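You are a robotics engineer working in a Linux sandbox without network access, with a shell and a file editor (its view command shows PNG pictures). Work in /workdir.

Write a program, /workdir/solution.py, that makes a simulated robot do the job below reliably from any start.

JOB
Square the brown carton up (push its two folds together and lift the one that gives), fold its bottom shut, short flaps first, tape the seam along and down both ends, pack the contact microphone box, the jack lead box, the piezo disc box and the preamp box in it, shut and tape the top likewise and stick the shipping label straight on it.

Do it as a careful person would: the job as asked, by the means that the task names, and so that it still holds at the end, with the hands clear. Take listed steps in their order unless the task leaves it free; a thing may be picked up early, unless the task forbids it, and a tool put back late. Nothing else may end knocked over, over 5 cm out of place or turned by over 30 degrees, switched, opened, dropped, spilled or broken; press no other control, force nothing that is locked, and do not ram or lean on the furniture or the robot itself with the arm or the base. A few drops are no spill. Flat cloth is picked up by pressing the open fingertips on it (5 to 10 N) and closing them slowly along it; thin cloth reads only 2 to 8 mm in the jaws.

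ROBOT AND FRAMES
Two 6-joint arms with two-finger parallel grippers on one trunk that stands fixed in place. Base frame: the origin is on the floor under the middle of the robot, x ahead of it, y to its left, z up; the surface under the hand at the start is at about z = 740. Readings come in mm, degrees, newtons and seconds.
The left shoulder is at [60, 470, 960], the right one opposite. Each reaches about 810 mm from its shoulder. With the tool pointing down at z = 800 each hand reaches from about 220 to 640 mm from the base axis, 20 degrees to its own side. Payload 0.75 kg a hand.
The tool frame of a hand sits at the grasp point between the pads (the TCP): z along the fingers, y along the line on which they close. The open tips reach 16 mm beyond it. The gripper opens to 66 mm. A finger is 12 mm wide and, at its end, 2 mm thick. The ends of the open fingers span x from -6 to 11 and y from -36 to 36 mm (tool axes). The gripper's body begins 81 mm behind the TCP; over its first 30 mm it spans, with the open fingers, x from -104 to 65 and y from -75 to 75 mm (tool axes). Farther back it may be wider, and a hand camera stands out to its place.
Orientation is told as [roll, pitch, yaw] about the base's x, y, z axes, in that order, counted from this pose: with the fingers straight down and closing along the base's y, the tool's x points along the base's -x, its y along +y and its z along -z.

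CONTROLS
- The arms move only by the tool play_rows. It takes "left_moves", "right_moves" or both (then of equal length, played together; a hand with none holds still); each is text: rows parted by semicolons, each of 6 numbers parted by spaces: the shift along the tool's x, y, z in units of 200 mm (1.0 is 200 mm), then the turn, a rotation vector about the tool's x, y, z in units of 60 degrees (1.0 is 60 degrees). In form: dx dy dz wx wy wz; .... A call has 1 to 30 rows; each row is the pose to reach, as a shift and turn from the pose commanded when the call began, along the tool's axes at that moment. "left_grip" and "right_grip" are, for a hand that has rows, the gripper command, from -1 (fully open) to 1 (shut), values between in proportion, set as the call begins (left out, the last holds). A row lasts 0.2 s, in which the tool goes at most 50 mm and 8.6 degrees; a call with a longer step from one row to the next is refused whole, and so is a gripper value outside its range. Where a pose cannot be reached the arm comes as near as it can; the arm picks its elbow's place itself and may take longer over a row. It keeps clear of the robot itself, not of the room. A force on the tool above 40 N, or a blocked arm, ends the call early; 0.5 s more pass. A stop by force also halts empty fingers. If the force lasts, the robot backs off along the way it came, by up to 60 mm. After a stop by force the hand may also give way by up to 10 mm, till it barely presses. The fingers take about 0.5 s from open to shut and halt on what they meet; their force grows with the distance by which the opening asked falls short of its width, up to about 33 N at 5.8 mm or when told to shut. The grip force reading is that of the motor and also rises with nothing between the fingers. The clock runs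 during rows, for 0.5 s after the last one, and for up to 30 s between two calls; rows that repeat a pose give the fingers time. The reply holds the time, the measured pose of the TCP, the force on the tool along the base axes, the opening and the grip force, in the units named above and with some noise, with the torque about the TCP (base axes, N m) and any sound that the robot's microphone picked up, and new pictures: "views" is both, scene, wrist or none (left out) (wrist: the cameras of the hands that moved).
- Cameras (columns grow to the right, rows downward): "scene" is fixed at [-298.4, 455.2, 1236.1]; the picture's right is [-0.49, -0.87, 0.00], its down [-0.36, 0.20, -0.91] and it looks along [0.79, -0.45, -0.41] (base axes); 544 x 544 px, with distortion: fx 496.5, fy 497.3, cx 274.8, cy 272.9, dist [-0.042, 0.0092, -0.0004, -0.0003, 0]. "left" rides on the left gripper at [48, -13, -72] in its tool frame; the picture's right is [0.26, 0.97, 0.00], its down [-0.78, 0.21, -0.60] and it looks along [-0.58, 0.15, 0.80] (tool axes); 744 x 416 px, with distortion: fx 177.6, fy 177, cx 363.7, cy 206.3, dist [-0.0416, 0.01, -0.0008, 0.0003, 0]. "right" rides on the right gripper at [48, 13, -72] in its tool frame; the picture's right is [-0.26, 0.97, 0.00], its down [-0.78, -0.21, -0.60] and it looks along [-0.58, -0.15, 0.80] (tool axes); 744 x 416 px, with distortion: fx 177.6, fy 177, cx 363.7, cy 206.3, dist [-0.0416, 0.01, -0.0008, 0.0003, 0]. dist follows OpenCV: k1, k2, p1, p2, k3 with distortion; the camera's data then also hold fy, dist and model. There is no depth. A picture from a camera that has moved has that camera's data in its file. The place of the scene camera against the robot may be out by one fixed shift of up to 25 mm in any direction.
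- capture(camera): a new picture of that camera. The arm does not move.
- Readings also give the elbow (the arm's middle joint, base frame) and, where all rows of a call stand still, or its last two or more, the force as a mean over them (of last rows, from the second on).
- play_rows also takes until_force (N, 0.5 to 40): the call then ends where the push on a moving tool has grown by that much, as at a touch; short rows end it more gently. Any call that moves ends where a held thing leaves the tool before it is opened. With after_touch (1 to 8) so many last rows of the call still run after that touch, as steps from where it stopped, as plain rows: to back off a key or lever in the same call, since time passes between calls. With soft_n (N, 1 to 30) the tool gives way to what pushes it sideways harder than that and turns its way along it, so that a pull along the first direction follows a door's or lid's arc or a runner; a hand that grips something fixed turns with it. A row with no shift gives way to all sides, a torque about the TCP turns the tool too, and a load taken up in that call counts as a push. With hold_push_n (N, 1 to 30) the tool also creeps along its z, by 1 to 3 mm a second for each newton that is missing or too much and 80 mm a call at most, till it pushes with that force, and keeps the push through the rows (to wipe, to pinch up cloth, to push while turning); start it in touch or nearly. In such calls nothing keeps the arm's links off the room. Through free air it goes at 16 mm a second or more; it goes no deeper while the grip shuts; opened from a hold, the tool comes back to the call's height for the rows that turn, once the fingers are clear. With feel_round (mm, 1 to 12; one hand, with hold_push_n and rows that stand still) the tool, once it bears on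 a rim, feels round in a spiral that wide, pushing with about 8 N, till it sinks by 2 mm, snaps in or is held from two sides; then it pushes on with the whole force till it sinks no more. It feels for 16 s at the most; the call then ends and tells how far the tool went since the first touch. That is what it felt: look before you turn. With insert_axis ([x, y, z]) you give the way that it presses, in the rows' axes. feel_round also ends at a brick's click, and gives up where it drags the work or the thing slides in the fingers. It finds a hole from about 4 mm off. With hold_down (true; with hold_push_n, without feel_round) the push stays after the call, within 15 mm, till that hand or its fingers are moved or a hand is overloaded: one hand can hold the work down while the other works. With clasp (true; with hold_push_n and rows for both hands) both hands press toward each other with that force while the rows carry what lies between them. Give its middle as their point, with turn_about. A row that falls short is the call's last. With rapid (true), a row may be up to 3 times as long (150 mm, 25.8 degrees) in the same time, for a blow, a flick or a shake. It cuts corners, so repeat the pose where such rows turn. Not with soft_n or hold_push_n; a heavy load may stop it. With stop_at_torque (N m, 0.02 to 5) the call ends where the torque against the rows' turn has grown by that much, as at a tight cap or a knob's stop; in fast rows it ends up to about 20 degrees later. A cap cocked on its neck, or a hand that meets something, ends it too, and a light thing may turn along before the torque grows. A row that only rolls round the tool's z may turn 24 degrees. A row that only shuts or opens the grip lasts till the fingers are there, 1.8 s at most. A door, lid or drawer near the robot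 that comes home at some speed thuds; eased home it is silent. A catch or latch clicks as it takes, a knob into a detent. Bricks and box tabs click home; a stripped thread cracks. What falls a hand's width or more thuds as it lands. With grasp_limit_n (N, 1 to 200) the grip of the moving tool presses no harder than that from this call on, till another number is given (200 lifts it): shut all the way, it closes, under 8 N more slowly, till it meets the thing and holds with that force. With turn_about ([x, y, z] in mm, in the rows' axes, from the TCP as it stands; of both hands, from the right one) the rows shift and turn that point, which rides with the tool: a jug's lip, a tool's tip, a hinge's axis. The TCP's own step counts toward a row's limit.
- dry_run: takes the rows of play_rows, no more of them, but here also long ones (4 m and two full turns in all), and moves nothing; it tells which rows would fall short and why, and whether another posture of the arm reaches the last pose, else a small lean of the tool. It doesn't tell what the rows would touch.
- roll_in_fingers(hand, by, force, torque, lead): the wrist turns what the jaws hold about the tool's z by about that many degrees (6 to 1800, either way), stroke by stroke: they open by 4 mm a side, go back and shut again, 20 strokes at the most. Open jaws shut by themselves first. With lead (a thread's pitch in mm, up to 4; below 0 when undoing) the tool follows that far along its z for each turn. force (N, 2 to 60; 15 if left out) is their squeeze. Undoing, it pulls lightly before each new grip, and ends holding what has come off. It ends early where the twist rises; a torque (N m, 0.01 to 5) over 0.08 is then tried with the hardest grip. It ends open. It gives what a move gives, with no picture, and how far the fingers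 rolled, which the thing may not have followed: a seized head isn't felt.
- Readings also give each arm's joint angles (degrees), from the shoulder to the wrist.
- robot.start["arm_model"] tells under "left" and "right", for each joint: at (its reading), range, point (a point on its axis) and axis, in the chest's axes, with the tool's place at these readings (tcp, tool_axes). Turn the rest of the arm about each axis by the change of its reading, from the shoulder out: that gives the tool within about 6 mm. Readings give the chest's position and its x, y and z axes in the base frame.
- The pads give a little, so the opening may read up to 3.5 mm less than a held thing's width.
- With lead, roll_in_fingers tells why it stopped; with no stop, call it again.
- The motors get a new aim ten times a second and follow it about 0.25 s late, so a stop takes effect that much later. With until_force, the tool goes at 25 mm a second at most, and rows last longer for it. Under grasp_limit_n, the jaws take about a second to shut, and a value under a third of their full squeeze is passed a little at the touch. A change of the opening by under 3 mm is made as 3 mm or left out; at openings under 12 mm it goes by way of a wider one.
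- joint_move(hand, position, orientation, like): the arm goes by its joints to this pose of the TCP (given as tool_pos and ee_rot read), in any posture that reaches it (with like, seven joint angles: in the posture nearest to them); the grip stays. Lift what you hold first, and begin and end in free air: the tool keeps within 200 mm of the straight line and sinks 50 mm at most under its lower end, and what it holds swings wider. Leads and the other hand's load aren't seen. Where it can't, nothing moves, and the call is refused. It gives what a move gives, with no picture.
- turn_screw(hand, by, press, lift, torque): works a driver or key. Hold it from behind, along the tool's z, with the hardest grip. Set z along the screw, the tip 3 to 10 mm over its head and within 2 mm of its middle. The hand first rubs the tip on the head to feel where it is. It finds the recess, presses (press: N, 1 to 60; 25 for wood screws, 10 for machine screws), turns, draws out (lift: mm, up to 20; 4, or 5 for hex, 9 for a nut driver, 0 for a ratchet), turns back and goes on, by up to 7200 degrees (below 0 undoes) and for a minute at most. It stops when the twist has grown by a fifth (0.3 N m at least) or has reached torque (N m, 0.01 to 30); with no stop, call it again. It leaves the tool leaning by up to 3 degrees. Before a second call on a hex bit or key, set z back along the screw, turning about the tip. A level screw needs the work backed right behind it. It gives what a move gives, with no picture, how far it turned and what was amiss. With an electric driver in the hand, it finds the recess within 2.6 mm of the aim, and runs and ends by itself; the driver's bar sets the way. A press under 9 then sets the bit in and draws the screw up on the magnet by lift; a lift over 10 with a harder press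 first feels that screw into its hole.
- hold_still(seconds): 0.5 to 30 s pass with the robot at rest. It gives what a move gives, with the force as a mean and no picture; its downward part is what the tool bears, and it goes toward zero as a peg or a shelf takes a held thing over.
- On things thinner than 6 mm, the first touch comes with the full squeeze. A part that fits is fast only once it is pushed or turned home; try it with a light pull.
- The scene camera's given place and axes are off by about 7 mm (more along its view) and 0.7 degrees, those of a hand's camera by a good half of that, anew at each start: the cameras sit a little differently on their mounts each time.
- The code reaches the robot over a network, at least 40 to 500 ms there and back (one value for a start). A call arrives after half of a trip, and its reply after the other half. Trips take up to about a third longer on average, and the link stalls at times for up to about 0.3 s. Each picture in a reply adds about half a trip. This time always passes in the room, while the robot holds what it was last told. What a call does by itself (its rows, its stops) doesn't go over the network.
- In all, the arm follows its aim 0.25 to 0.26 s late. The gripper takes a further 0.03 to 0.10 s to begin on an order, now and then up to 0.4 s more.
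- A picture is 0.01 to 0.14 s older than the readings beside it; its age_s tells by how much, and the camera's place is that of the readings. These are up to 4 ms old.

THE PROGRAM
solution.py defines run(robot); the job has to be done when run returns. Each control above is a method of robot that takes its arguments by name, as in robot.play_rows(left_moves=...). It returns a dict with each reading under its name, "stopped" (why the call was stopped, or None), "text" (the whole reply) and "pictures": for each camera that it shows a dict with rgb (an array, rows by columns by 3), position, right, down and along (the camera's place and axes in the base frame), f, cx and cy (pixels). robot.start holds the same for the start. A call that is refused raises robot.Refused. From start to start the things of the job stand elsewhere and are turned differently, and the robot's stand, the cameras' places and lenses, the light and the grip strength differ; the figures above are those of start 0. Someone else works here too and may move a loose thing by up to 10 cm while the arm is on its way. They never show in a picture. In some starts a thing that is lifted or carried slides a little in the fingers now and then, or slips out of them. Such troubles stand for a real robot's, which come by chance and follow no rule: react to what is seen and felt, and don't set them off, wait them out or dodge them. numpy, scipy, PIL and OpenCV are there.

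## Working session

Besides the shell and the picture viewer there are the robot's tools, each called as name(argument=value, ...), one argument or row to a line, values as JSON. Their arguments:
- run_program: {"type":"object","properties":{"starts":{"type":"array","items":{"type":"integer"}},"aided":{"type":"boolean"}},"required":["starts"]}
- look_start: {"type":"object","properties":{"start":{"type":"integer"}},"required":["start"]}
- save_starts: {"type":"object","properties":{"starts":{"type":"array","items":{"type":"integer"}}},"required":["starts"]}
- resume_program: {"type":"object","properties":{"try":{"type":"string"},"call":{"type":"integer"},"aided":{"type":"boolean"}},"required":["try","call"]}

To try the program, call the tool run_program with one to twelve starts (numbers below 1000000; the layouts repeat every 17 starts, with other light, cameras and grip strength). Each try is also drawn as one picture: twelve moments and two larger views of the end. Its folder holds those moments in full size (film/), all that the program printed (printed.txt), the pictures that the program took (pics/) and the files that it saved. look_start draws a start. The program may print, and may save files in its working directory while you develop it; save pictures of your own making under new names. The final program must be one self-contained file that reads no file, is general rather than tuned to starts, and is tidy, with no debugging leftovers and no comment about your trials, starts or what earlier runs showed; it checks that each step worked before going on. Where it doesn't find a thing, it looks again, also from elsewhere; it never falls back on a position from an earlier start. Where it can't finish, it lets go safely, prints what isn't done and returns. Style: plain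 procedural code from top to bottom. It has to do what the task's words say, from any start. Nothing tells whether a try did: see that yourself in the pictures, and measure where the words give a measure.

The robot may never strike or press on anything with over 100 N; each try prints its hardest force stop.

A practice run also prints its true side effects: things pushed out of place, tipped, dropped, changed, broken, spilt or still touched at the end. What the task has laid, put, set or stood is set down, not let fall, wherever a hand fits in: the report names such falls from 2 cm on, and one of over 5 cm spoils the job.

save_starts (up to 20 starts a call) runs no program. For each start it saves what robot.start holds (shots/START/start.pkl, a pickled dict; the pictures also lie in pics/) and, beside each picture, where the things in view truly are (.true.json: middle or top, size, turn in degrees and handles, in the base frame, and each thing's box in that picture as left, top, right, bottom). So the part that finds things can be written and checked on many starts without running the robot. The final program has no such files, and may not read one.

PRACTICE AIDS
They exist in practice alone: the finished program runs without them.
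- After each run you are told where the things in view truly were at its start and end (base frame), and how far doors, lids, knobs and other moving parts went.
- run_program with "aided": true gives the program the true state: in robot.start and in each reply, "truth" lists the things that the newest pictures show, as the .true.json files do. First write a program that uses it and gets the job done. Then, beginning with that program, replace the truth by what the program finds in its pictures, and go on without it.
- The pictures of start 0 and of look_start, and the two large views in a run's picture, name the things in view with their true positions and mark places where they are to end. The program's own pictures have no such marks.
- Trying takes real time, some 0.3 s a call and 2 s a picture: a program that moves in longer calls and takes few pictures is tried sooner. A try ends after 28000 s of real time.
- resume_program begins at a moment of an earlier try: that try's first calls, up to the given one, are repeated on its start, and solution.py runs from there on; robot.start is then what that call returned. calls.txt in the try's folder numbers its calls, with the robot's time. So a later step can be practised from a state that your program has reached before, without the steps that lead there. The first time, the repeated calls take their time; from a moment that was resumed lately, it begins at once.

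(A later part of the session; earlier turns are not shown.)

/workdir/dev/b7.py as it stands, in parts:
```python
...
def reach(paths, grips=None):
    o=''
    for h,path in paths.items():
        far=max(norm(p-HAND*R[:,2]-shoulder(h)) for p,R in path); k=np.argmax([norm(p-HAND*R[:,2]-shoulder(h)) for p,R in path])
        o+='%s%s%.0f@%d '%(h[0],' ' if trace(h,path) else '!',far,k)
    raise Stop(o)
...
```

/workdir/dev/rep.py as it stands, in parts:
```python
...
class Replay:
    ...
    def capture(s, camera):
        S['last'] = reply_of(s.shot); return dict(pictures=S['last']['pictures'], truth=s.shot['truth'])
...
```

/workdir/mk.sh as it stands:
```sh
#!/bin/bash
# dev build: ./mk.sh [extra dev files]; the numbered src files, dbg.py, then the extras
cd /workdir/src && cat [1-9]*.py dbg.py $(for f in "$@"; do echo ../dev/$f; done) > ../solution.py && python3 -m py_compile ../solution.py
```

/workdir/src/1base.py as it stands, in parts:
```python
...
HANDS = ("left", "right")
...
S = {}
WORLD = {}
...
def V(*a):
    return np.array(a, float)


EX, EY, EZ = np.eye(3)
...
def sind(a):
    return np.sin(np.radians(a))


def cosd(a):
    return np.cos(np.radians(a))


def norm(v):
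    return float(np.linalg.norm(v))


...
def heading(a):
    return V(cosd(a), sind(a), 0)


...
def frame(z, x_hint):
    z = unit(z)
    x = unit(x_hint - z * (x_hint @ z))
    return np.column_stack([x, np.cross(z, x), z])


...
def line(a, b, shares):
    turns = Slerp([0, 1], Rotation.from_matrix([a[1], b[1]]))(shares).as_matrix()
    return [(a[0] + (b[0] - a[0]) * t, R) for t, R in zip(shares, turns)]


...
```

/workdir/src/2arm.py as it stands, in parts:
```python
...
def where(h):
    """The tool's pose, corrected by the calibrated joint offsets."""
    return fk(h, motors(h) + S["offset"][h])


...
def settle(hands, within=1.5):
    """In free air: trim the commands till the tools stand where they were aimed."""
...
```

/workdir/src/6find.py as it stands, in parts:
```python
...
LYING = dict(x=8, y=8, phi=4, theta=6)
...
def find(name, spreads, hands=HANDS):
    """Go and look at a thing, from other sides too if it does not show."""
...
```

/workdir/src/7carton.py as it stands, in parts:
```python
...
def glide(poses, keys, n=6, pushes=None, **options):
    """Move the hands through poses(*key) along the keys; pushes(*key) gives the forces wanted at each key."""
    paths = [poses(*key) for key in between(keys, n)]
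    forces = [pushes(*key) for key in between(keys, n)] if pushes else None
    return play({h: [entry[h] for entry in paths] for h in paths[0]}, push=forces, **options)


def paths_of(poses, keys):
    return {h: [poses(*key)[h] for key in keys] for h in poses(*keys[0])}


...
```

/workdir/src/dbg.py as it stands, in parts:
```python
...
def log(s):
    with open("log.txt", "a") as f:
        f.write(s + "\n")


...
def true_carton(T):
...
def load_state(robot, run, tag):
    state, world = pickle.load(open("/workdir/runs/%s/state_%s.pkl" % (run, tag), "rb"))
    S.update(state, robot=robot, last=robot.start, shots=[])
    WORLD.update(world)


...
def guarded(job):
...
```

```bash
cd /workdir && grep -n "86\.\|85\." runs/056_start0/calls.txt | cut -c1-80
cat > dev/f3.py <<'E'
def run(robot):
    load_state(robot, "056_start0", "surveyed")
    def job():
        for lr, zr, force in ((-6, 738, 20), (24, 748.7, 14), (24, 748.7, 20), (24, 746, 20), (24, 751.5, 20), (-6, 738, 14), (-6, 738, 27), (24, 748.7, 27)):
            find("carton", LYING)
            c = WORLD["carton"]; u, w = heading(c["phi"]), heading(c["phi"] - 90)
            B = V(c["x"], c["y"], 0) - 30 * u - 32 * w
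            L, R = frame(-u * sind(22) - EZ * cosd(22), u), frame(u * sind(lr) - EZ * cosd(lr), -u)
            K = V(-1.5, 0, 16)
            def poses(gap, up, lift, f, dl, dr):
                return {"left": (B + (210 + gap) * u + (743 + up) * EZ - L @ K, L), "right": (B - (150 + gap + 5 * (lr < 0)) * u + (max(zr, 740) + up + lift) * EZ - R @ K, R)}
            d = 3 * (lr < 0)
            keys = [(6, 60, 0, 0, 0, 0), (6, 8, 0, 0, 0, 0), (4, 0, 0, 0, 3, d), (0, 0, 0, 4, 4, d), (0, 0, 0, force, 6, d), (0, 0, 0, force, 6, 0), (0, 0, 18, force, 6, 0), (0, 0, 0, 0, 0, 0), (8, 2, 0, 0, 0, 0), (8, 60, 0, 0, 0, 0)]
            P = lambda *k: {"left": -k[3] * u - k[4] * EZ, "right": k[3] * u - k[5] * EZ}
            def tips(tag):
                t = {h: where(h)[0] + where(h)[1] @ K for h in HANDS}
                r = robot.capture(camera="scene")
                log("   %s zl %.1f zr %.1f span %.1f F %s %s | %s" % (tag, t["left"][2], t["right"][2], norm(t["left"] - t["right"]), np.round(S["last"]["left_ft_force"]), np.round(S["last"]["right_ft_force"]), true_carton({x["name"]: x for x in r["truth"]})[:40]))
            log("TRY %s %s %s" % (lr, zr, force))
            reach(paths_of(poses, keys), {h: 0 for h in HANDS})
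            glide(poses, keys[:2], 6, P); settle(HANDS, 0.8)
            glide(poses, keys[1:4], 4, P); tips("touch")
            glide(poses, keys[3:6], 4, P); tips("push")
            glide(poses, keys[5:7], 8, P); tips("lift")
            glide(poses, keys[6:], 5, P)
    guarded(job)
E
./mk.sh f3.py
```

```text
43:43 86.2 s play_rows
44:44 86.4 s capture
45:45 86.7 s capture
```

```bash
cd /workdir && ls && cat mk.sh && wc -l src/*.py && cat dev/f3.py
```

```text
__pycache__
dev
l.sh
mk.sh
old
pics
runs
shots
solution.py
src
start0
v
#!/bin/bash
# dev build: ./mk.sh [extra dev files]; the numbered src files, dbg.py, then the extras
cd /workdir/src && cat [1-9]*.py dbg.py $(for f in "$@"; do echo ../dev/$f; done) > ../solution.py && python3 -m py_compile ../solution.py
  120 src/1base.py
  212 src/2arm.py
   92 src/3shapes.py
  150 src/4route.py
  210 src/5see.py
   99 src/6find.py
  177 src/7carton.py
  122 src/dbg.py
 1182 total
def run(robot):
    load_state(robot, "056_start0", "surveyed")
    def job():
        for lr, zr, force in ((-6, 738, 20), (24, 748.7, 14), (24, 748.7, 20), (24, 746, 20), (24, 751.5, 20), (-6, 738, 14), (-6, 738, 27), (24, 748.7, 27)):
            find("carton", LYING)
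            c = WORLD["carton"]; u, w = heading(c["phi"]), heading(c["phi"] - 90)
            B = V(c["x"], c["y"], 0) - 30 * u - 32 * w
            L, R = frame(-u * sind(22) - EZ * cosd(22), u), frame(u * sind(lr) - EZ * cosd(lr), -u)
            K = V(-1.5, 0, 16)
            def poses(gap, up, lift, f, dl, dr):
                return {"left": (B + (210 + gap) * u + (743 + up) * EZ - L @ K, L), "right": (B - (150 + gap + 5 * (lr < 0)) * u + (max(zr, 740) + up + lift) * EZ - R @ K, R)}
            d = 3 * (lr < 0)
            keys = [(6, 60, 0, 0, 0, 0), (6, 8, 0, 0, 0, 0), (4, 0, 0, 0, 3, d), (0, 0, 0, 4, 4, d), (0, 0, 0, force, 6, d), (0, 0, 0, force, 6, 0), (0, 0, 18, force, 6, 0), (0, 0, 0, 0, 0, 0), (8, 2, 0, 0, 0, 0), (8, 60, 0, 0, 0, 0)]
            P = lambda *k: {"left": -k[3] * u - k[4] * EZ, "right": k[3] * u - k[5] * EZ}
            def tips(tag):
                t = {h: where(h)[0] + where(h)[1] @ K for h in HANDS}
                r = robot.capture(camera="scene")
                log("   %s zl %.1f zr %.1f span %.1f F %s %s | %s" % (tag, t["left"][2], t["right"][2], norm(t["left"] - t["right"]), np.round(S["last"]["left_ft_force"]), np.round(S["last"]["right_ft_force"]), true_carton({x["name"]: x for x in r["truth"]})[:40]))
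            log("TRY %s %s %s" % (lr, zr, force))
            reach(paths_of(poses, keys), {h: 0 for h in HANDS})
            glide(poses, keys[:2], 6, P); settle(HANDS, 0.8)
            glide(poses, keys[1:4], 4, P); tips("touch")
            glide(poses, keys[3:6], 4, P); tips("push")
            glide(poses, keys[5:7], 8, P); tips("lift")
            glide(poses, keys[6:], 5, P)
    guarded(job)
```

```bash
cd /workdir && cat src/1base.py src/2arm.py
```

```text
"""Square up, tape, pack, shut and label the brown carton with two arms.

Lengths are in mm, angles in degrees and forces in N, in the robot's base frame. A pose is (position, axes).
"""
import cv2
import numpy as np
from scipy.spatial import ConvexHull
from scipy.spatial.transform import Rotation, Slerp

HANDS = ("left", "right")
SIDE = {"left": 1.0, "right": -1.0}
TABLE = 740.0
S = {}
WORLD = {}


class Failed(Exception):
    """A step did not work."""


# ---------------------------------------------------------------- geometry

def V(*a):
    return np.array(a, float)


EX, EY, EZ = np.eye(3)
ZERO = np.zeros(3)


def sind(a):
    return np.sin(np.radians(a))


def cosd(a):
    return np.cos(np.radians(a))


def norm(v):
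    return float(np.linalg.norm(v))


def unit(v):
    return v / norm(v)


def wrap(a, period=360):
    return (a + period / 2) % period - period / 2


def heading(a):
    return V(cosd(a), sind(a), 0)


def bearing(v):
    return np.degrees(np.arctan2(v[1], v[0]))


def level(p, z=0.0):
    return V(p[0], p[1], z)


def spin(vector):
    return Rotation.from_rotvec(vector, degrees=True).as_matrix()


def about_z(a):
    c, s = cosd(a), sind(a)
    return np.array([[c, -s, 0], [s, c, 0], [0, 0, 1]])


def about_y(a):
    c, s = cosd(a), sind(a)
    return np.array([[c, 0, s], [0, 1, 0], [-s, 0, c]])


def frame(z, x_hint):
    z = unit(z)
    x = unit(x_hint - z * (x_hint @ z))
    return np.column_stack([x, np.cross(z, x), z])


def angle_between(A, B):
    return np.degrees(np.arccos(np.clip((np.trace(A.T @ B) - 1) / 2, -1, 1)))


def shifted(pose, by):
    return pose[0] + by, pose[1]


def tip(p, R):
    """The tool pose that puts the fingertips at p."""
    return p - 16 * R[:, 2], R


def between(keys, n):
    """n even steps from each row of keys to the next."""
    keys = np.array(keys, float)
    return [a + (b - a) * t for a, b in zip(keys, keys[1:]) for t in np.arange(1, n + 1) / n]


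def steps(a, b, mm, deg):
    return max(1, int(np.ceil(max(norm(b[0] - a[0]) / mm, angle_between(a[1], b[1]) / deg))))


def line(a, b, shares):
    turns = Slerp([0, 1], Rotation.from_matrix([a[1], b[1]]))(shares).as_matrix()
    return [(a[0] + (b[0] - a[0]) * t, R) for t, R in zip(shares, turns)]


def evenly(n):
    return np.arange(1, n + 1) / n


def eased(n):
    """Shares of a way of n steps, with a gentle start and end."""
    speeds = np.r_[0.4, np.ones(max(n - 1, 1)), 0.5, 0.2]
    return np.minimum(np.cumsum(speeds) / speeds.sum(), 1)


# ---------------------------------------------------------------- the arms

UPPER, FORE, HAND, BEND = 305.9, 300.0, 199.8, 11.31
LIMITS = np.array([[-170, 170], [-100, 68], [18, 174], [-170, 170], [-101, 122], [-169, 169]])
FRICTION = V(0.15, 0.34, 0.35, 0.17, 0.08, 0.18)
FRICTION_PER_NM = V(0, 0.06, 0, 0, 0.65, 0)
SAG_PER_NM = V(0, 0.168, 0.11, 0.62, 0.3, 0)
STIFFNESS = V(1.25, 4.0, 3.4, 1.3, 1.0, 0.3)
DOWNWARD = np.diag([-1.0, 1.0, -1.0])


def shoulder(h):
    return V(60, 470 * SIDE[h], 960)


def chain(h, q):
    """Elbow, wrist, TCP and tool axes for six joint angles."""
    s = -SIDE[h]
    A = about_z(s * q[0])
    elbow = shoulder(h) + UPPER * A @ V(sind(q[1] + BEND), 0, cosd(q[1] + BEND))
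    B = A @ about_y(q[1] + q[2])
    wrist = elbow + FORE * B[:, 2]
    R = B @ about_z(s * q[3]) @ about_y(q[4]) @ about_z(s * q[5])
    return elbow, wrist, wrist + HAND * R[:, 2], R


def fk(h, q):
    return chain(h, q)[2:]


def allowed(h, q):
    motors = q - S["offset"][h]
    return bool(np.all(motors > LIMITS[:, 0]) and np.all(motors < LIMITS[:, 1]))


def branches(h, pose):
    """The joint angles for a pose with the wrist bent either way; none if it is out of reach."""
    p, R = pose
    w, s = p - HAND * R[:, 2] - shoulder(h), -SIDE[h]
    c = (w @ w - UPPER ** 2 - FORE ** 2) / (2 * UPPER * FORE)
    if abs(c) > 1:
        return []
    e = np.degrees(np.arccos(c))
    a = bearing((w[2], norm(w[:2]))) - bearing((UPPER + FORE * c, FORE * sind(e)))
    M = (about_z(bearing(w)) @ about_y(a + e)).T @ R
    q = V(s * bearing(w), a - BEND, e + BEND, s * bearing(M[:, 2]),
          np.degrees(np.arccos(np.clip(M[2, 2], -1, 1))), s * bearing((-M[2, 0], M[2, 1])))
    return [q, wrap(q * V(1, 1, 1, 1, -1, 1) + V(0, 0, 0, 180, 0, 180))]


def ik(h, pose, near):
    """The allowed joint angles for a pose that lie next to `near`, or None."""
    q = min((near + wrap(b - near) for b in branches(h, pose)), key=lambda b: np.abs(b - near).sum(), default=None)
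    return q if q is not None and allowed(h, q) else None


def follow(h, path, q):
    """Joint angles along a path of poses, from q on; None if the arm cannot follow it."""
    plan = []
    for pose in path:
        q = ik(h, pose, q)
        if q is None:
            return None
        plan.append(q)
    return plan


def trace(h, poses):
    """Joint angles along straight moves through the poses, in the handiest posture that serves them all, or None."""
    path = poses[:1] + [pose for a, b in zip(poses, poses[1:]) for pose in line(a, b, evenly(steps(a, b, 25, 8)))]
    plans = filter(None, [follow(h, path, q) for q in branches(h, poses[0])])
    return min(plans, key=lambda plan: np.abs(plan[0] - S["q"][h]).sum() + 2 * abs(plan[0][3]), default=None)


def posture(h, poses):
    return (trace(h, poses) or [None])[0]


def lead(h, q):
    """By how much the command has to run ahead of the soft joints, for friction, weight, load and push."""
    def work(angles):
        elbow, wrist, p, R = chain(h, angles)
        weight = 9.1 * elbow[2] + 11 * wrist[2] + 7.4 * R[2] @ V(-12, 0, 85)
        load, middle = S["load"][h]
        return V(weight, load * (p + R @ middle)[2] + S["push"][h] @ (p + R @ S["contact"][h]))

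    own, outer = (np.array([work(q + d) for d in np.eye(6) * 0.01]) - work(q)).T / 1000 / np.radians(0.01)
    friction = FRICTION + FRICTION_PER_NM * np.abs(own)
    return friction * S["way"][h] + SAG_PER_NM * own + outer / STIFFNESS + S["trim"][h]


def motors(h):
    return np.array(S["last"][h + "_joint angles"], float)[[0, 1, 3, 4, 5, 6]]


def reading(h):
    turns = Rotation.from_euler("xyz", S["last"][h + "_ee_rot"], degrees=True)
    return np.array(S["last"][h + "_tool_pos"], float), turns.as_matrix() @ DOWNWARD


def where(h):
    """The tool's pose, corrected by the calibrated joint offsets."""
    return fk(h, motors(h) + S["offset"][h])


def aim(h):
    return fk(h, S["q"][h])


def opening(h):
    return S["last"][h + "_grip_width"]


def resync(h):
    """Take the measured pose as the commanded one, as the robot does after a stop."""
    S["command"][h], S["q"][h] = reading(h), motors(h) + S["offset"][h]
    S["way"][h], S["trim"][h], S["push"][h] = np.zeros(6), np.zeros(6), ZERO
    S["anchored"][h] = False


def anchor(h):
    """In free air: command the pose outright, so that the relative rows start from a known one."""
    resync(h)
    try:
        S["last"] = S["robot"].joint_move(hand=h, position=list(S["last"][h + "_tool_pos"]),
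                                          orientation=list(S["last"][h + "_ee_rot"]),
                                          like=list(S["last"][h + "_joint angles"]))
        S["anchored"][h] = True
    except S["robot"].Refused:
        pass


def begin(robot):
    S.clear()
    WORLD.clear()
    S.update(robot=robot, last=robot.start, heard="", command={}, q={}, way={}, trim={}, push={}, anchored={},
             seat={}, cast={}, props=[],
             offset={h: np.zeros(6) for h in HANDS}, mount={c: np.zeros(6) for c in HANDS + ("scene",)},
             contact={h: 16 * EZ for h in HANDS}, load={h: (0.0, ZERO) for h in HANDS},
             held={h: np.zeros((0, 4)) for h in HANDS})
    for h in HANDS:
        resync(h)


def drive(plans, grips=None, push=None, **options):
    """Play plans of joint angles (equal in length), with friction, load and the pushes wanted at each step fed forward.

    Tells whether they ran to their end.
    """
    poses = {h: [S["command"][h]] for h in plans}
    for h, plan in plans.items():
        for q, forces in zip(plan, push or [S["push"]] * len(plan)):
            S["way"][h] = np.clip(S["way"][h] + (q - S["q"][h]) / 0.15, -1, 1)
            S["q"][h], S["push"][h] = q, forces[h]
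            poses[h].append(fk(h, q - S["offset"][h] + lead(h, q)))
    parts = np.max([[steps(a, b, 48, 8.3) for a, b in zip(path, path[1:])] for path in poses.values()], axis=0)
    rows = {h: [row for a, b, n in zip(path, path[1:], parts) for row in line(a, b, evenly(n))]
            for h, path in poses.items()}
    options.update({h + "_grip": float(np.clip(1 - width / 33, -1, 1)) for h, width in (grips or {}).items()})
    for part in np.array_split(np.arange(parts.sum()), np.ceil(parts.sum() / 30)):
        for h in plans:
            p0, R0 = S["command"][h]
            moves = [np.r_[R0.T @ (p - p0) / 200, Rotation.from_matrix(R0.T @ R).as_rotvec(degrees=True) / 60]
                     for p, R in rows[h][part[0]:part[-1] + 1]]
            options[h + "_moves"] = ";".join(" ".join("%.5f" % v for v in move) for move in moves)
            S["command"][h] = rows[h][part[-1]]
        reply = S["last"] = S["robot"].play_rows(**options)
        S["heard"] += " ".join(text for text in reply["text"].splitlines() if text.startswith("heard"))
        after_call(plans, part[-1] == parts.sum() - 1)  #dbg
        if reply["stopped"] or "measured one" in reply["text"]:
            for h in plans:
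                resync(h)
            return False
    return True


def play(paths, grips=None, **options):
    """Run paths of tool poses, equal in length."""
    plans = {h: follow(h, path, S["q"][h]) for h, path in paths.items()}
    for h, plan in plans.items():
        if plan is None:
            raise Failed("the %s arm cannot reach %s" % (h, np.round(paths[h][-1][0])))
    return drive(plans, grips, **options)


def go(goals, mm=20, grips=None, **options):
    """Straight moves of one or both hands, by about so many mm a row."""
    shares = eased(max(steps(aim(h), goal, mm, 6) for h, goal in goals.items()))
    return play({h: line(aim(h), goal, shares) for h, goal in goals.items()}, grips, **options)


def stay(hands, rows=3, grips=None, **options):
    return drive({h: [S["q"][h]] * rows for h in hands}, grips, **options)


def grip(hands, width, rows=3, **options):
    return stay(hands, rows, {h: width for h in hands}, **options)


def settle(hands, within=1.5):
    """In free air: trim the commands till the tools stand where they were aimed."""
    for _ in range(3):
        off = [h for h in hands if norm(where(h)[0] - aim(h)[0]) > within]
        if not off:
            break
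        for h in off:
            error = np.clip(S["q"][h] - S["offset"][h] - motors(h), -2, 2)
            S["trim"][h] = S["trim"][h] + 0.8 * error
            S["way"][h] = np.where(error * S["way"][h] < -0.15, 0, S["way"][h])
        stay(off, 2)
```

```bash
cd /workdir && cat src/7carton.py src/dbg.py
```

```text
# ---------------------------------------------------------------- squaring and folding the carton

BENCH = (385.0, -25.0)


def glide(poses, keys, n=6, pushes=None, **options):
    """Move the hands through poses(*key) along the keys; pushes(*key) gives the forces wanted at each key."""
    paths = [poses(*key) for key in between(keys, n)]
    forces = [pushes(*key) for key in between(keys, n)] if pushes else None
    return play({h: [entry[h] for entry in paths] for h in paths[0]}, push=forces, **options)


def paths_of(poses, keys):
    return {h: [poses(*key)[h] for key in keys] for h in poses(*keys[0])}


def headroom(paths, width, *but):
    """How far the hands, without their fingers, keep from the room and the things along the paths; -99 if out of reach."""
    plans, solids = {h: trace(h, path) for h, path in paths.items()}, planes(FIXTURES + things_about(*but))
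    if not all(plans.values()):
        return -99
    return min(gaps(balls(h, q, width)[2 * len(FINGER_BALLS):], solids).min() for h, plan in plans.items() for q in plan)


def things_about(*but):
    return S["props"] + [part for name in WORLD if name not in but for part in parts_of(name, WORLD[name])]


def spread_tube(force):
    """Push the two folds together, lift the right one and swing it well up, so that the flat carton stays open."""
    c = WORLD["carton"]
    u, w = heading(c["phi"]), heading(c["phi"] - 90)
    corner = V(c["x"], c["y"], TABLE) - (LONG - SHORT * cosd(c["theta"])) / 2 * u

    def poses(lane, theta, gap, lift, lean_left, lean_right, push):
        left = frame(-u * sind(lean_left) - EZ * cosd(lean_left), u)
        right = frame(u * sind(lean_right) - EZ * cosd(lean_right), -u)
        foot = corner + lane * w + lift * EZ
        return {"left": (foot + (LONG + 2 + gap) * u + 3 * EZ - left @ V(-6, 0, 16), left),
                "right": (foot - (SHORT * cosd(theta) + gap) * u + (7 + SHORT * sind(theta)) * EZ - right @ V(-6, 0, 4), right)}

    def room(lane):
        hands = poses(lane, c["theta"], 6, 0, 21, -6, 0)
        return min(distance_between(finger_parts(pose, 0), things_about("carton")) for pose in hands.values())

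    lane = max(range(-36, 37, 6), key=lambda lane: min(room(lane), 12) - abs(lane) / 20)
    log("lane %d room %.0f" % (lane, room(lane)))  #dbg
    keys = [(lane, *key) for key in (
        (c["theta"], 6, 70, 21, -6, 0), (c["theta"], 6, 14, 21, -6, 0), (c["theta"], 6, 0, 21, -6, 0),
        (c["theta"], 0, 0, 21, -6, force), (c["theta"], 0, 0, 21, -6, force), (c["theta"] + 6, 0, 0, 21, -6, force),
        (c["theta"] + 14, 0, 0, 21, -6, 0.8 * force), (32, 0, 0, 21, 0, 8), (50, 0, 0, 26, 5, 4), (66, 0, 0, 30, 10, 2),
        (44, 0, 0, 26, 5, 0), (22, 0, 0, 21, 0, 0), (22, 8, 10, 21, 0, 0), (22, 12, 70, 21, 0, 0))]
    reach(paths_of(poses, keys), {h: 0 for h in HANDS})
    for part in (keys[:5], keys[4:10], keys[9:]):
        glide(poses, part, 6, lambda *key: {h: -SIDE[h] * key[-1] * u for h in HANDS})
        show("spread")  #dbg
    c["theta"] = 20
    c["x"], c["y"] = (corner + (LONG - SHORT * cosd(20)) / 2 * u)[:2]


def stand_up():
    """Pinch the upper layer's near flap and swing the tube upright."""
    c = WORLD["carton"]
    start, height = V(c["x"], c["y"], TABLE) + (DEEP / 2 + FLAP) * heading(c["phi"] - 90), 5 + SHORT * sind(c["theta"])
    end = V(BENCH[0] - 25, np.clip(c["y"], -62, BENCH[1]), TABLE)

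    def poses(tilt, bend, lift, back):
        share = (tilt / 90) ** 2
        R = about_z((c["phi"] - 90) * (1 - share))
        T, F = R @ about_y(tilt), R @ about_y(tilt + 40 * (1 - tilt / 90))
        hinge = start + (end - start) * share + lift * EZ + T @ V(-DEEP - FLAP, 0, height)
        tool = frame(F @ heading(50), F @ heading(-40))
        return {"right": (hinge - (FLAP - 10) * (R @ about_y(tilt + bend))[:, 0] - back * (R @ heading(50)), tool)}

    path = [(0, 6, 50, 36), (0, 6, 0, 36), (0, 6, 0, 0), (0, 40, 0, 0), (20, 31, 8, 0), (45, 20, 12, 0), (70, 9, 15, 0), (90, 0, 15, 0), (90, 0, -2, 0)]
    log("room %.0f" % headroom(paths_of(poses, path), 40, "carton"))  #dbg
    swing({"left": parked("left"), "right": posture("right", paths_of(poses, path)["right"])}, {"right": 40})
    glide(poses, path[:3])
    show("in")  #dbg
    glide(poses, [path[2], (0, 24, 0, 0)], 3)
    glide(poses, [(0, 24, 0, 0), path[3]], 3, grips={"right": 0})
    show("shut")  #dbg
    if opening("right") > 1:
        glide(poses, path[3:9], 6)
        show("stood")  #dbg
        c.update(x=end[0] + CARD + SHORT / 2 * sind(c["theta"]), y=end[1], z=TABLE + FLAP + DEEP / 2, phi=90, tilt=90)
    grip(["right"], 40)
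    go({"right": shifted(aim("right"), -55 * aim("right")[1][:, 2])})


def twist_square(beyond):
    """Hold both short flaps, turn them past square against the creases' spring, and back."""
    c = WORLD["carton"]

    def poses(x, y, phi, theta, lift):
        out = heading(phi + theta - 90)
        return {h: (V(x, y, c["z"] + DEEP / 2 + FLAP - 12 + lift) + SIDE[h] * (104 * heading(phi) + 1.5 * out),
                    frame(-EZ, heading(phi + theta))) for h in HANDS}

    now, (x, y) = (c["x"], c["y"], c["phi"], c["theta"]), BENCH
    keys = [(*now, 36), (*now, 22), (*now, 0), (*now, 10), (x, y, 90, (c["theta"] + 90) / 2, 10), (x, y, 92, 90, 10), (x, y, 95, beyond, 10),
            (x, y, 100, 88, 10), (x, y, 100, 88, -2), (x, y, 100, 88, 40)]
    reach(paths_of(poses, keys), {h: 32 for h in HANDS})
    settle(HANDS)
    glide(poses, keys[:3], 4)
    grip(HANDS, 0)
    show("pinched")  #dbg
    if min(map(opening, HANDS)) > 1:
        glide(poses, keys[2:7], 8)
        show("twisted")  #dbg
        glide(poses, keys[6:9], 8)
        c.update(x=x, y=y, phi=100, theta=88)
    grip(HANDS, 40)
    go({h: shifted(aim(h), 40 * EZ) for h in HANDS}, 12)


def crease_short_flaps(place):
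    """Fold both short flaps in and pinch their creases, so that they stay down; carry the carton to (x, y, phi) by them."""
    c = WORLD["carton"]

    def poses(x, y, phi, lift, left, right, radius, width, lean):
        hands = {}
        for h, angle in zip(HANDS, (left, right)):
            out = SIDE[h] * heading(phi)
            hinge = V(x, y, c["z"] + DEEP / 2 - 4 + lift) + LONG / 2 * out
            up, side = EZ * cosd(lean) + out * sind(lean), out * cosd(lean) - EZ * sind(lean)
            hands[h] = tip(on_flap(hinge, out, angle, radius, 4) + width / 2 * side, frame(-up, heading(phi + 90)))
        return hands

    now, rest = (c["x"], c["y"], c["phi"], 0), np.minimum(V(c["upper1"], c["upper3"]) - 12, 60)
    pinch, there = (156, 156, 33, 20, 22), (*place, 0)
    keys = [(*now, *rest, 100, 66, 25), (*now, *rest, 58, 66, 25), (*now, *(rest + 90) / 2, 52, 66, 25), (*now, 90, 90, 46, 66, 25),
            (*now, 120, 120, 40, 66, 25), (*now, *pinch), (*now[:3], 6, *pinch), (*place, 6, *pinch), (*there, *pinch),
            (*there, 110, 110, 42, 66, 25), (*there, 60, 60, 55, 66, 25), (*there, 45, 45, 85, 66, 25)]
    reach(paths_of(poses, keys), {h: 66 for h in HANDS})
    glide(poses, keys[:6], 5)
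    grip(HANDS, pinch[3], 4)
    show("creased")  #dbg
    glide(poses, keys[5:9], 7)
    grip(HANDS, 66, 2)
    glide(poses, keys[8:], 4)
    c.update(zip(("x", "y", "phi"), place), upper1=95, upper3=95)


def on_flap(hinge, out, angle, radius, above):
    return hinge + radius * (EZ * cosd(angle) - out * sind(angle)) + above * (out * cosd(angle) + EZ * sind(angle))


def carton_top():
    """The middle of the carton's top, the way to its left end and the way to its back."""
    c = WORLD["carton"]
    return V(c["x"], c["y"], c["z"] + DEEP / 2), heading(c["phi"]), heading(c["phi"] - 90)


def shut_long_flaps():
    """Fold the front flap with the right hand and the back flap with the left, which then holds both down."""
    top, u, v = carton_top()
    right, left = frame(v * sind(42) - EZ * cosd(42), u), frame(-EZ * cosd(40) - u * sind(40), u)

    def poses(back, back_radius, front, front_radius, *forces):
        return {"left": tip(on_flap(top + (SHORT + CARD) / 2 * v, v, back, back_radius, 2) + max(back, 0) / 3.6 * u - 33 * v + 3.5 * EZ, left),
                "right": tip(on_flap(top - (SHORT + CARD) / 2 * v, -v, front, front_radius, 4) - max(front, 0) / 5 * u
                             - 33 * (v * cosd(42) + EZ * sind(42)), right)}

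    back, front = (min(WORLD["carton"][flap], 0) - 8 for flap in ("upper0", "upper2"))
    keys = [(back, 110, front, 115, 0, 0, 0), (back, 58, front, 62, 0, 0, 0), (0, 58, 0, 62, 0, 0, 0), (12, 58, 14, 63, 5.5, 0, 0),
            (12, 58, 28, 64, 5.5, 0, 2), (12, 58, 45, 60, 4.5, 0, 4), (10, 58, 68, 52, 2, 0, 5), (6, 58, 90, 45, 2, 0, 8),
            (14, 58, 90, 45, 5.5, 0, 8), (28, 60, 90, 45, 6, 2, 8), (45, 58, 90, 45, 4.5, 4, 8), (68, 52, 90, 45, 2.5, 7, 8),
            (90, 44, 90, 45, 0, 10, 8), (90, 44, 90, 45, 0, 16, 0)]
    reach(paths_of(poses, keys), {h: 66 for h in HANDS})
    for part in (keys[:8], keys[7:]):
        glide(poses, part, 4, lambda *key: {"left": -key[4] * v - key[5] * EZ, "right": key[4] * v - key[6] * EZ})
        show("long")  #dbg
    go({"right": shifted(aim("right"), 70 * (EZ - v))}, 15)
    WORLD["carton"].update(upper0=90, upper1=92, upper2=90, upper3=92)


# ---------------------------------------------------------------- dev only
import json, pickle, glob, os, time


def log(s):
    with open("log.txt", "a") as f:
        f.write(s + "\n")


def after_call(plans, last):
    rep = S["last"]
    extra = [l for l in rep["text"].split("\n") if not l.startswith(("time_s", "left_", "right_", "chest", "truth", "picture", "scene")) and "joints allow" not in l]
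    if any(extra) and extra != S.get("said"):
        log("   !! %.1f " % rep["time_s"] + " / ".join(extra)[:260])
    S["said"] = extra
    if last:
        with open("servo.jsonl", "a") as f:
            for h, plan in plans.items():
                qm = motors(h)
                qc = min((qm + wrap(b - qm) for b in branches(h, S["command"][h])), key=lambda b: np.abs(b - qm).sum(), default=qm)
                f.write(json.dumps(dict(h=h, t=rep["time_s"], plan=np.round(np.array(plan[-8:]) - S["offset"][h], 3).tolist(), qc=qc.tolist(), qm=qm.tolist(), way=S["way"][h].tolist(), push=S["push"][h].tolist(), F=rep[h + "_ft_force"], anchored=S["anchored"][h], stop=rep["stopped"])) + "\n")


def show(tag="", hands=HANDS):
    r = S["last"]
    s = "%s t=%.1f" % (tag, r["time_s"])
    for h in hands:
        p = where(h)[0]
        s += " | %s %s off %s F %s w %.1f" % (h[0], np.round(p).astype(int).tolist(), np.round(p - aim(h)[0]).astype(int).tolist(), np.round(r[h + "_ft_force"]).astype(int).tolist(), r[h + "_grip_width"])
    log(s.replace(", ", ","))


def keep_shot(camera, r):
    S.setdefault("shots", []).append(dict(cam=camera, pic=r["pictures"][camera], motors={h: motors(h) for h in HANDS}, width={h: opening(h) for h in HANDS}, truth=r.get("truth"), t=S["last"]["time_s"], world={k: dict(v) for k, v in WORLD.items()}))


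def overlay(view, names, zoom=1):
    im = np.clip(view["rgb"], 0, 255)
    im = np.where((view["free"] < 300)[..., None], 0.6 * im + V(60, 0, 60), im).astype(np.uint8)
    im = cv2.resize(im, None, fx=zoom, fy=zoom, interpolation=cv2.INTER_CUBIC)
    for name in names:
        ids, pixels, out, ends = contour(name, view)
        if len(ids):
            good = edges_near(name, view, pixels, out, 1, 2)[1].max(axis=1) > 0.15
            for p, e, g in zip(pixels, ends, good):
                cv2.circle(im, tuple(int(round(v)) for v in ((p + 0.5) * zoom - 0.5) * 16), 14 + 6 * zoom, ((0, 255, 0) if g else (255, 0, 0)) if e else ((0, 255, 255) if g else (0, 0, 255)), -1, cv2.LINE_AA, 4)
    return im


def sheet(images, cols, path):
    h, w = max(i.shape[0] for i in images), max(i.shape[1] for i in images)
    M = np.zeros((h * -(-len(images) // cols), w * min(cols, len(images)), 3), np.uint8)
    for k, im in enumerate(images):
        M[h * (k // cols):h * (k // cols) + im.shape[0], w * (k % cols):w * (k % cols) + im.shape[1]] = im
    cv2.imwrite(path, M[..., ::-1])


TRUE_NAMES = {"gun": "red tape gun", "label": "shipping label"}


def true_carton(T):
    W = {k.replace("brown carton", "").strip(): v for k, v in T.items() if k.startswith("brown carton")}
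    s = ""
    for a, b in (("", "back wall"), ("left wall", "right wall")):
        if a in W and b in W:
            s = "%s" % np.round((V(*W[a]["centre"]) + W[b]["centre"]) / 2).astype(int).tolist()
    if "" in W: s += " yaw %.0f tilt %.0f" % (W[""]["yaw"], W[""]["tilt"])
    if "left wall" in W and "right wall" in W: s += " phi %.0f" % bearing(V(*W["left wall"]["centre"]) - W["right wall"]["centre"])
    th = [W[k]["now"] for k in ("left wall", "right wall") if k in W]
    s += " th %s" % ("%.0f" % th[0] if th else "?")
    for end in ("bottom", "top"):
        s += " %s " % end[0] + "/".join("%.0f" % W[k]["now"] if k in W else "?" for k in ("%s %s flap" % (side, end) for side in ("back", "left", "front", "right")))
    return s.replace(", ", ",")


def truth_now(n):
    return {t["name"]: t for shot in S.get("shots", [])[-n:] for t in shot["truth"] or []}


def report(name, views, share, tries):
    T, t = truth_now(len(views)), WORLD[name]
    s = "  see#%d %s %.2f%s [%.0f,%.0f,%.0f] phi %.0f" % (len(S["shots"]), name[:6], share, "*" * (tries > 1), t["x"], t["y"], t["z"], t["phi"])
    if name == "carton":
        s += " th %.0f " % t["theta"] + "/".join("%.0f" % t["upper%d" % i] for i in range(4)) + " || " + true_carton(T)
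    elif TRUE_NAMES.get(name, name) in T:
        tr = T[TRUE_NAMES.get(name, name)]
        p, R = pose_of(t)
        s += " tilt %.0f || err %s yaw %.0f tilt %s" % (np.degrees(np.arccos(R[2, 2])), np.round(p - R @ V(35.5, 8.5, 0) * (name == "gun") - tr["centre"]).astype(int).tolist(), wrap(t["phi"] - tr["yaw"] - 90 * (name != "gun"), 180), tr["tilt"])
    log(s)
    if name == "carton" or share < 0.7 or S.get("draw"):
        sheet([overlay(v, [name]) for v in views[-3:]], 3, "see_%03d_%s.jpg" % (len(S["shots"]), name[:3]))


def save_state(tag):
    state = {k: v for k, v in S.items() if k not in ("robot", "shots", "last")}
    pickle.dump((state, WORLD), open("state_%s.pkl" % tag, "wb"))
    log("== %s t=%.1f" % (tag, S["last"]["time_s"]))


def load_state(robot, run, tag):
    state, world = pickle.load(open("/workdir/runs/%s/state_%s.pkl" % (run, tag), "rb"))
    S.update(state, robot=robot, last=robot.start, shots=[])
    WORLD.update(world)


def dump_shots():
    shots = S.get("shots", [])
    for shot in shots:
        if shot["pic"] is not None and shot["pic"]["rgb"].ndim == 3:
            shot["pic"] = dict(shot["pic"], rgb=cv2.imencode(".png", shot["pic"]["rgb"])[1].ravel())
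    pickle.dump(shots, open("shots.pkl", "wb"))


def guarded(job):
    import traceback
    try:
        job()
    except Exception:
        log(traceback.format_exc()[-700:])
    dump_shots()
```

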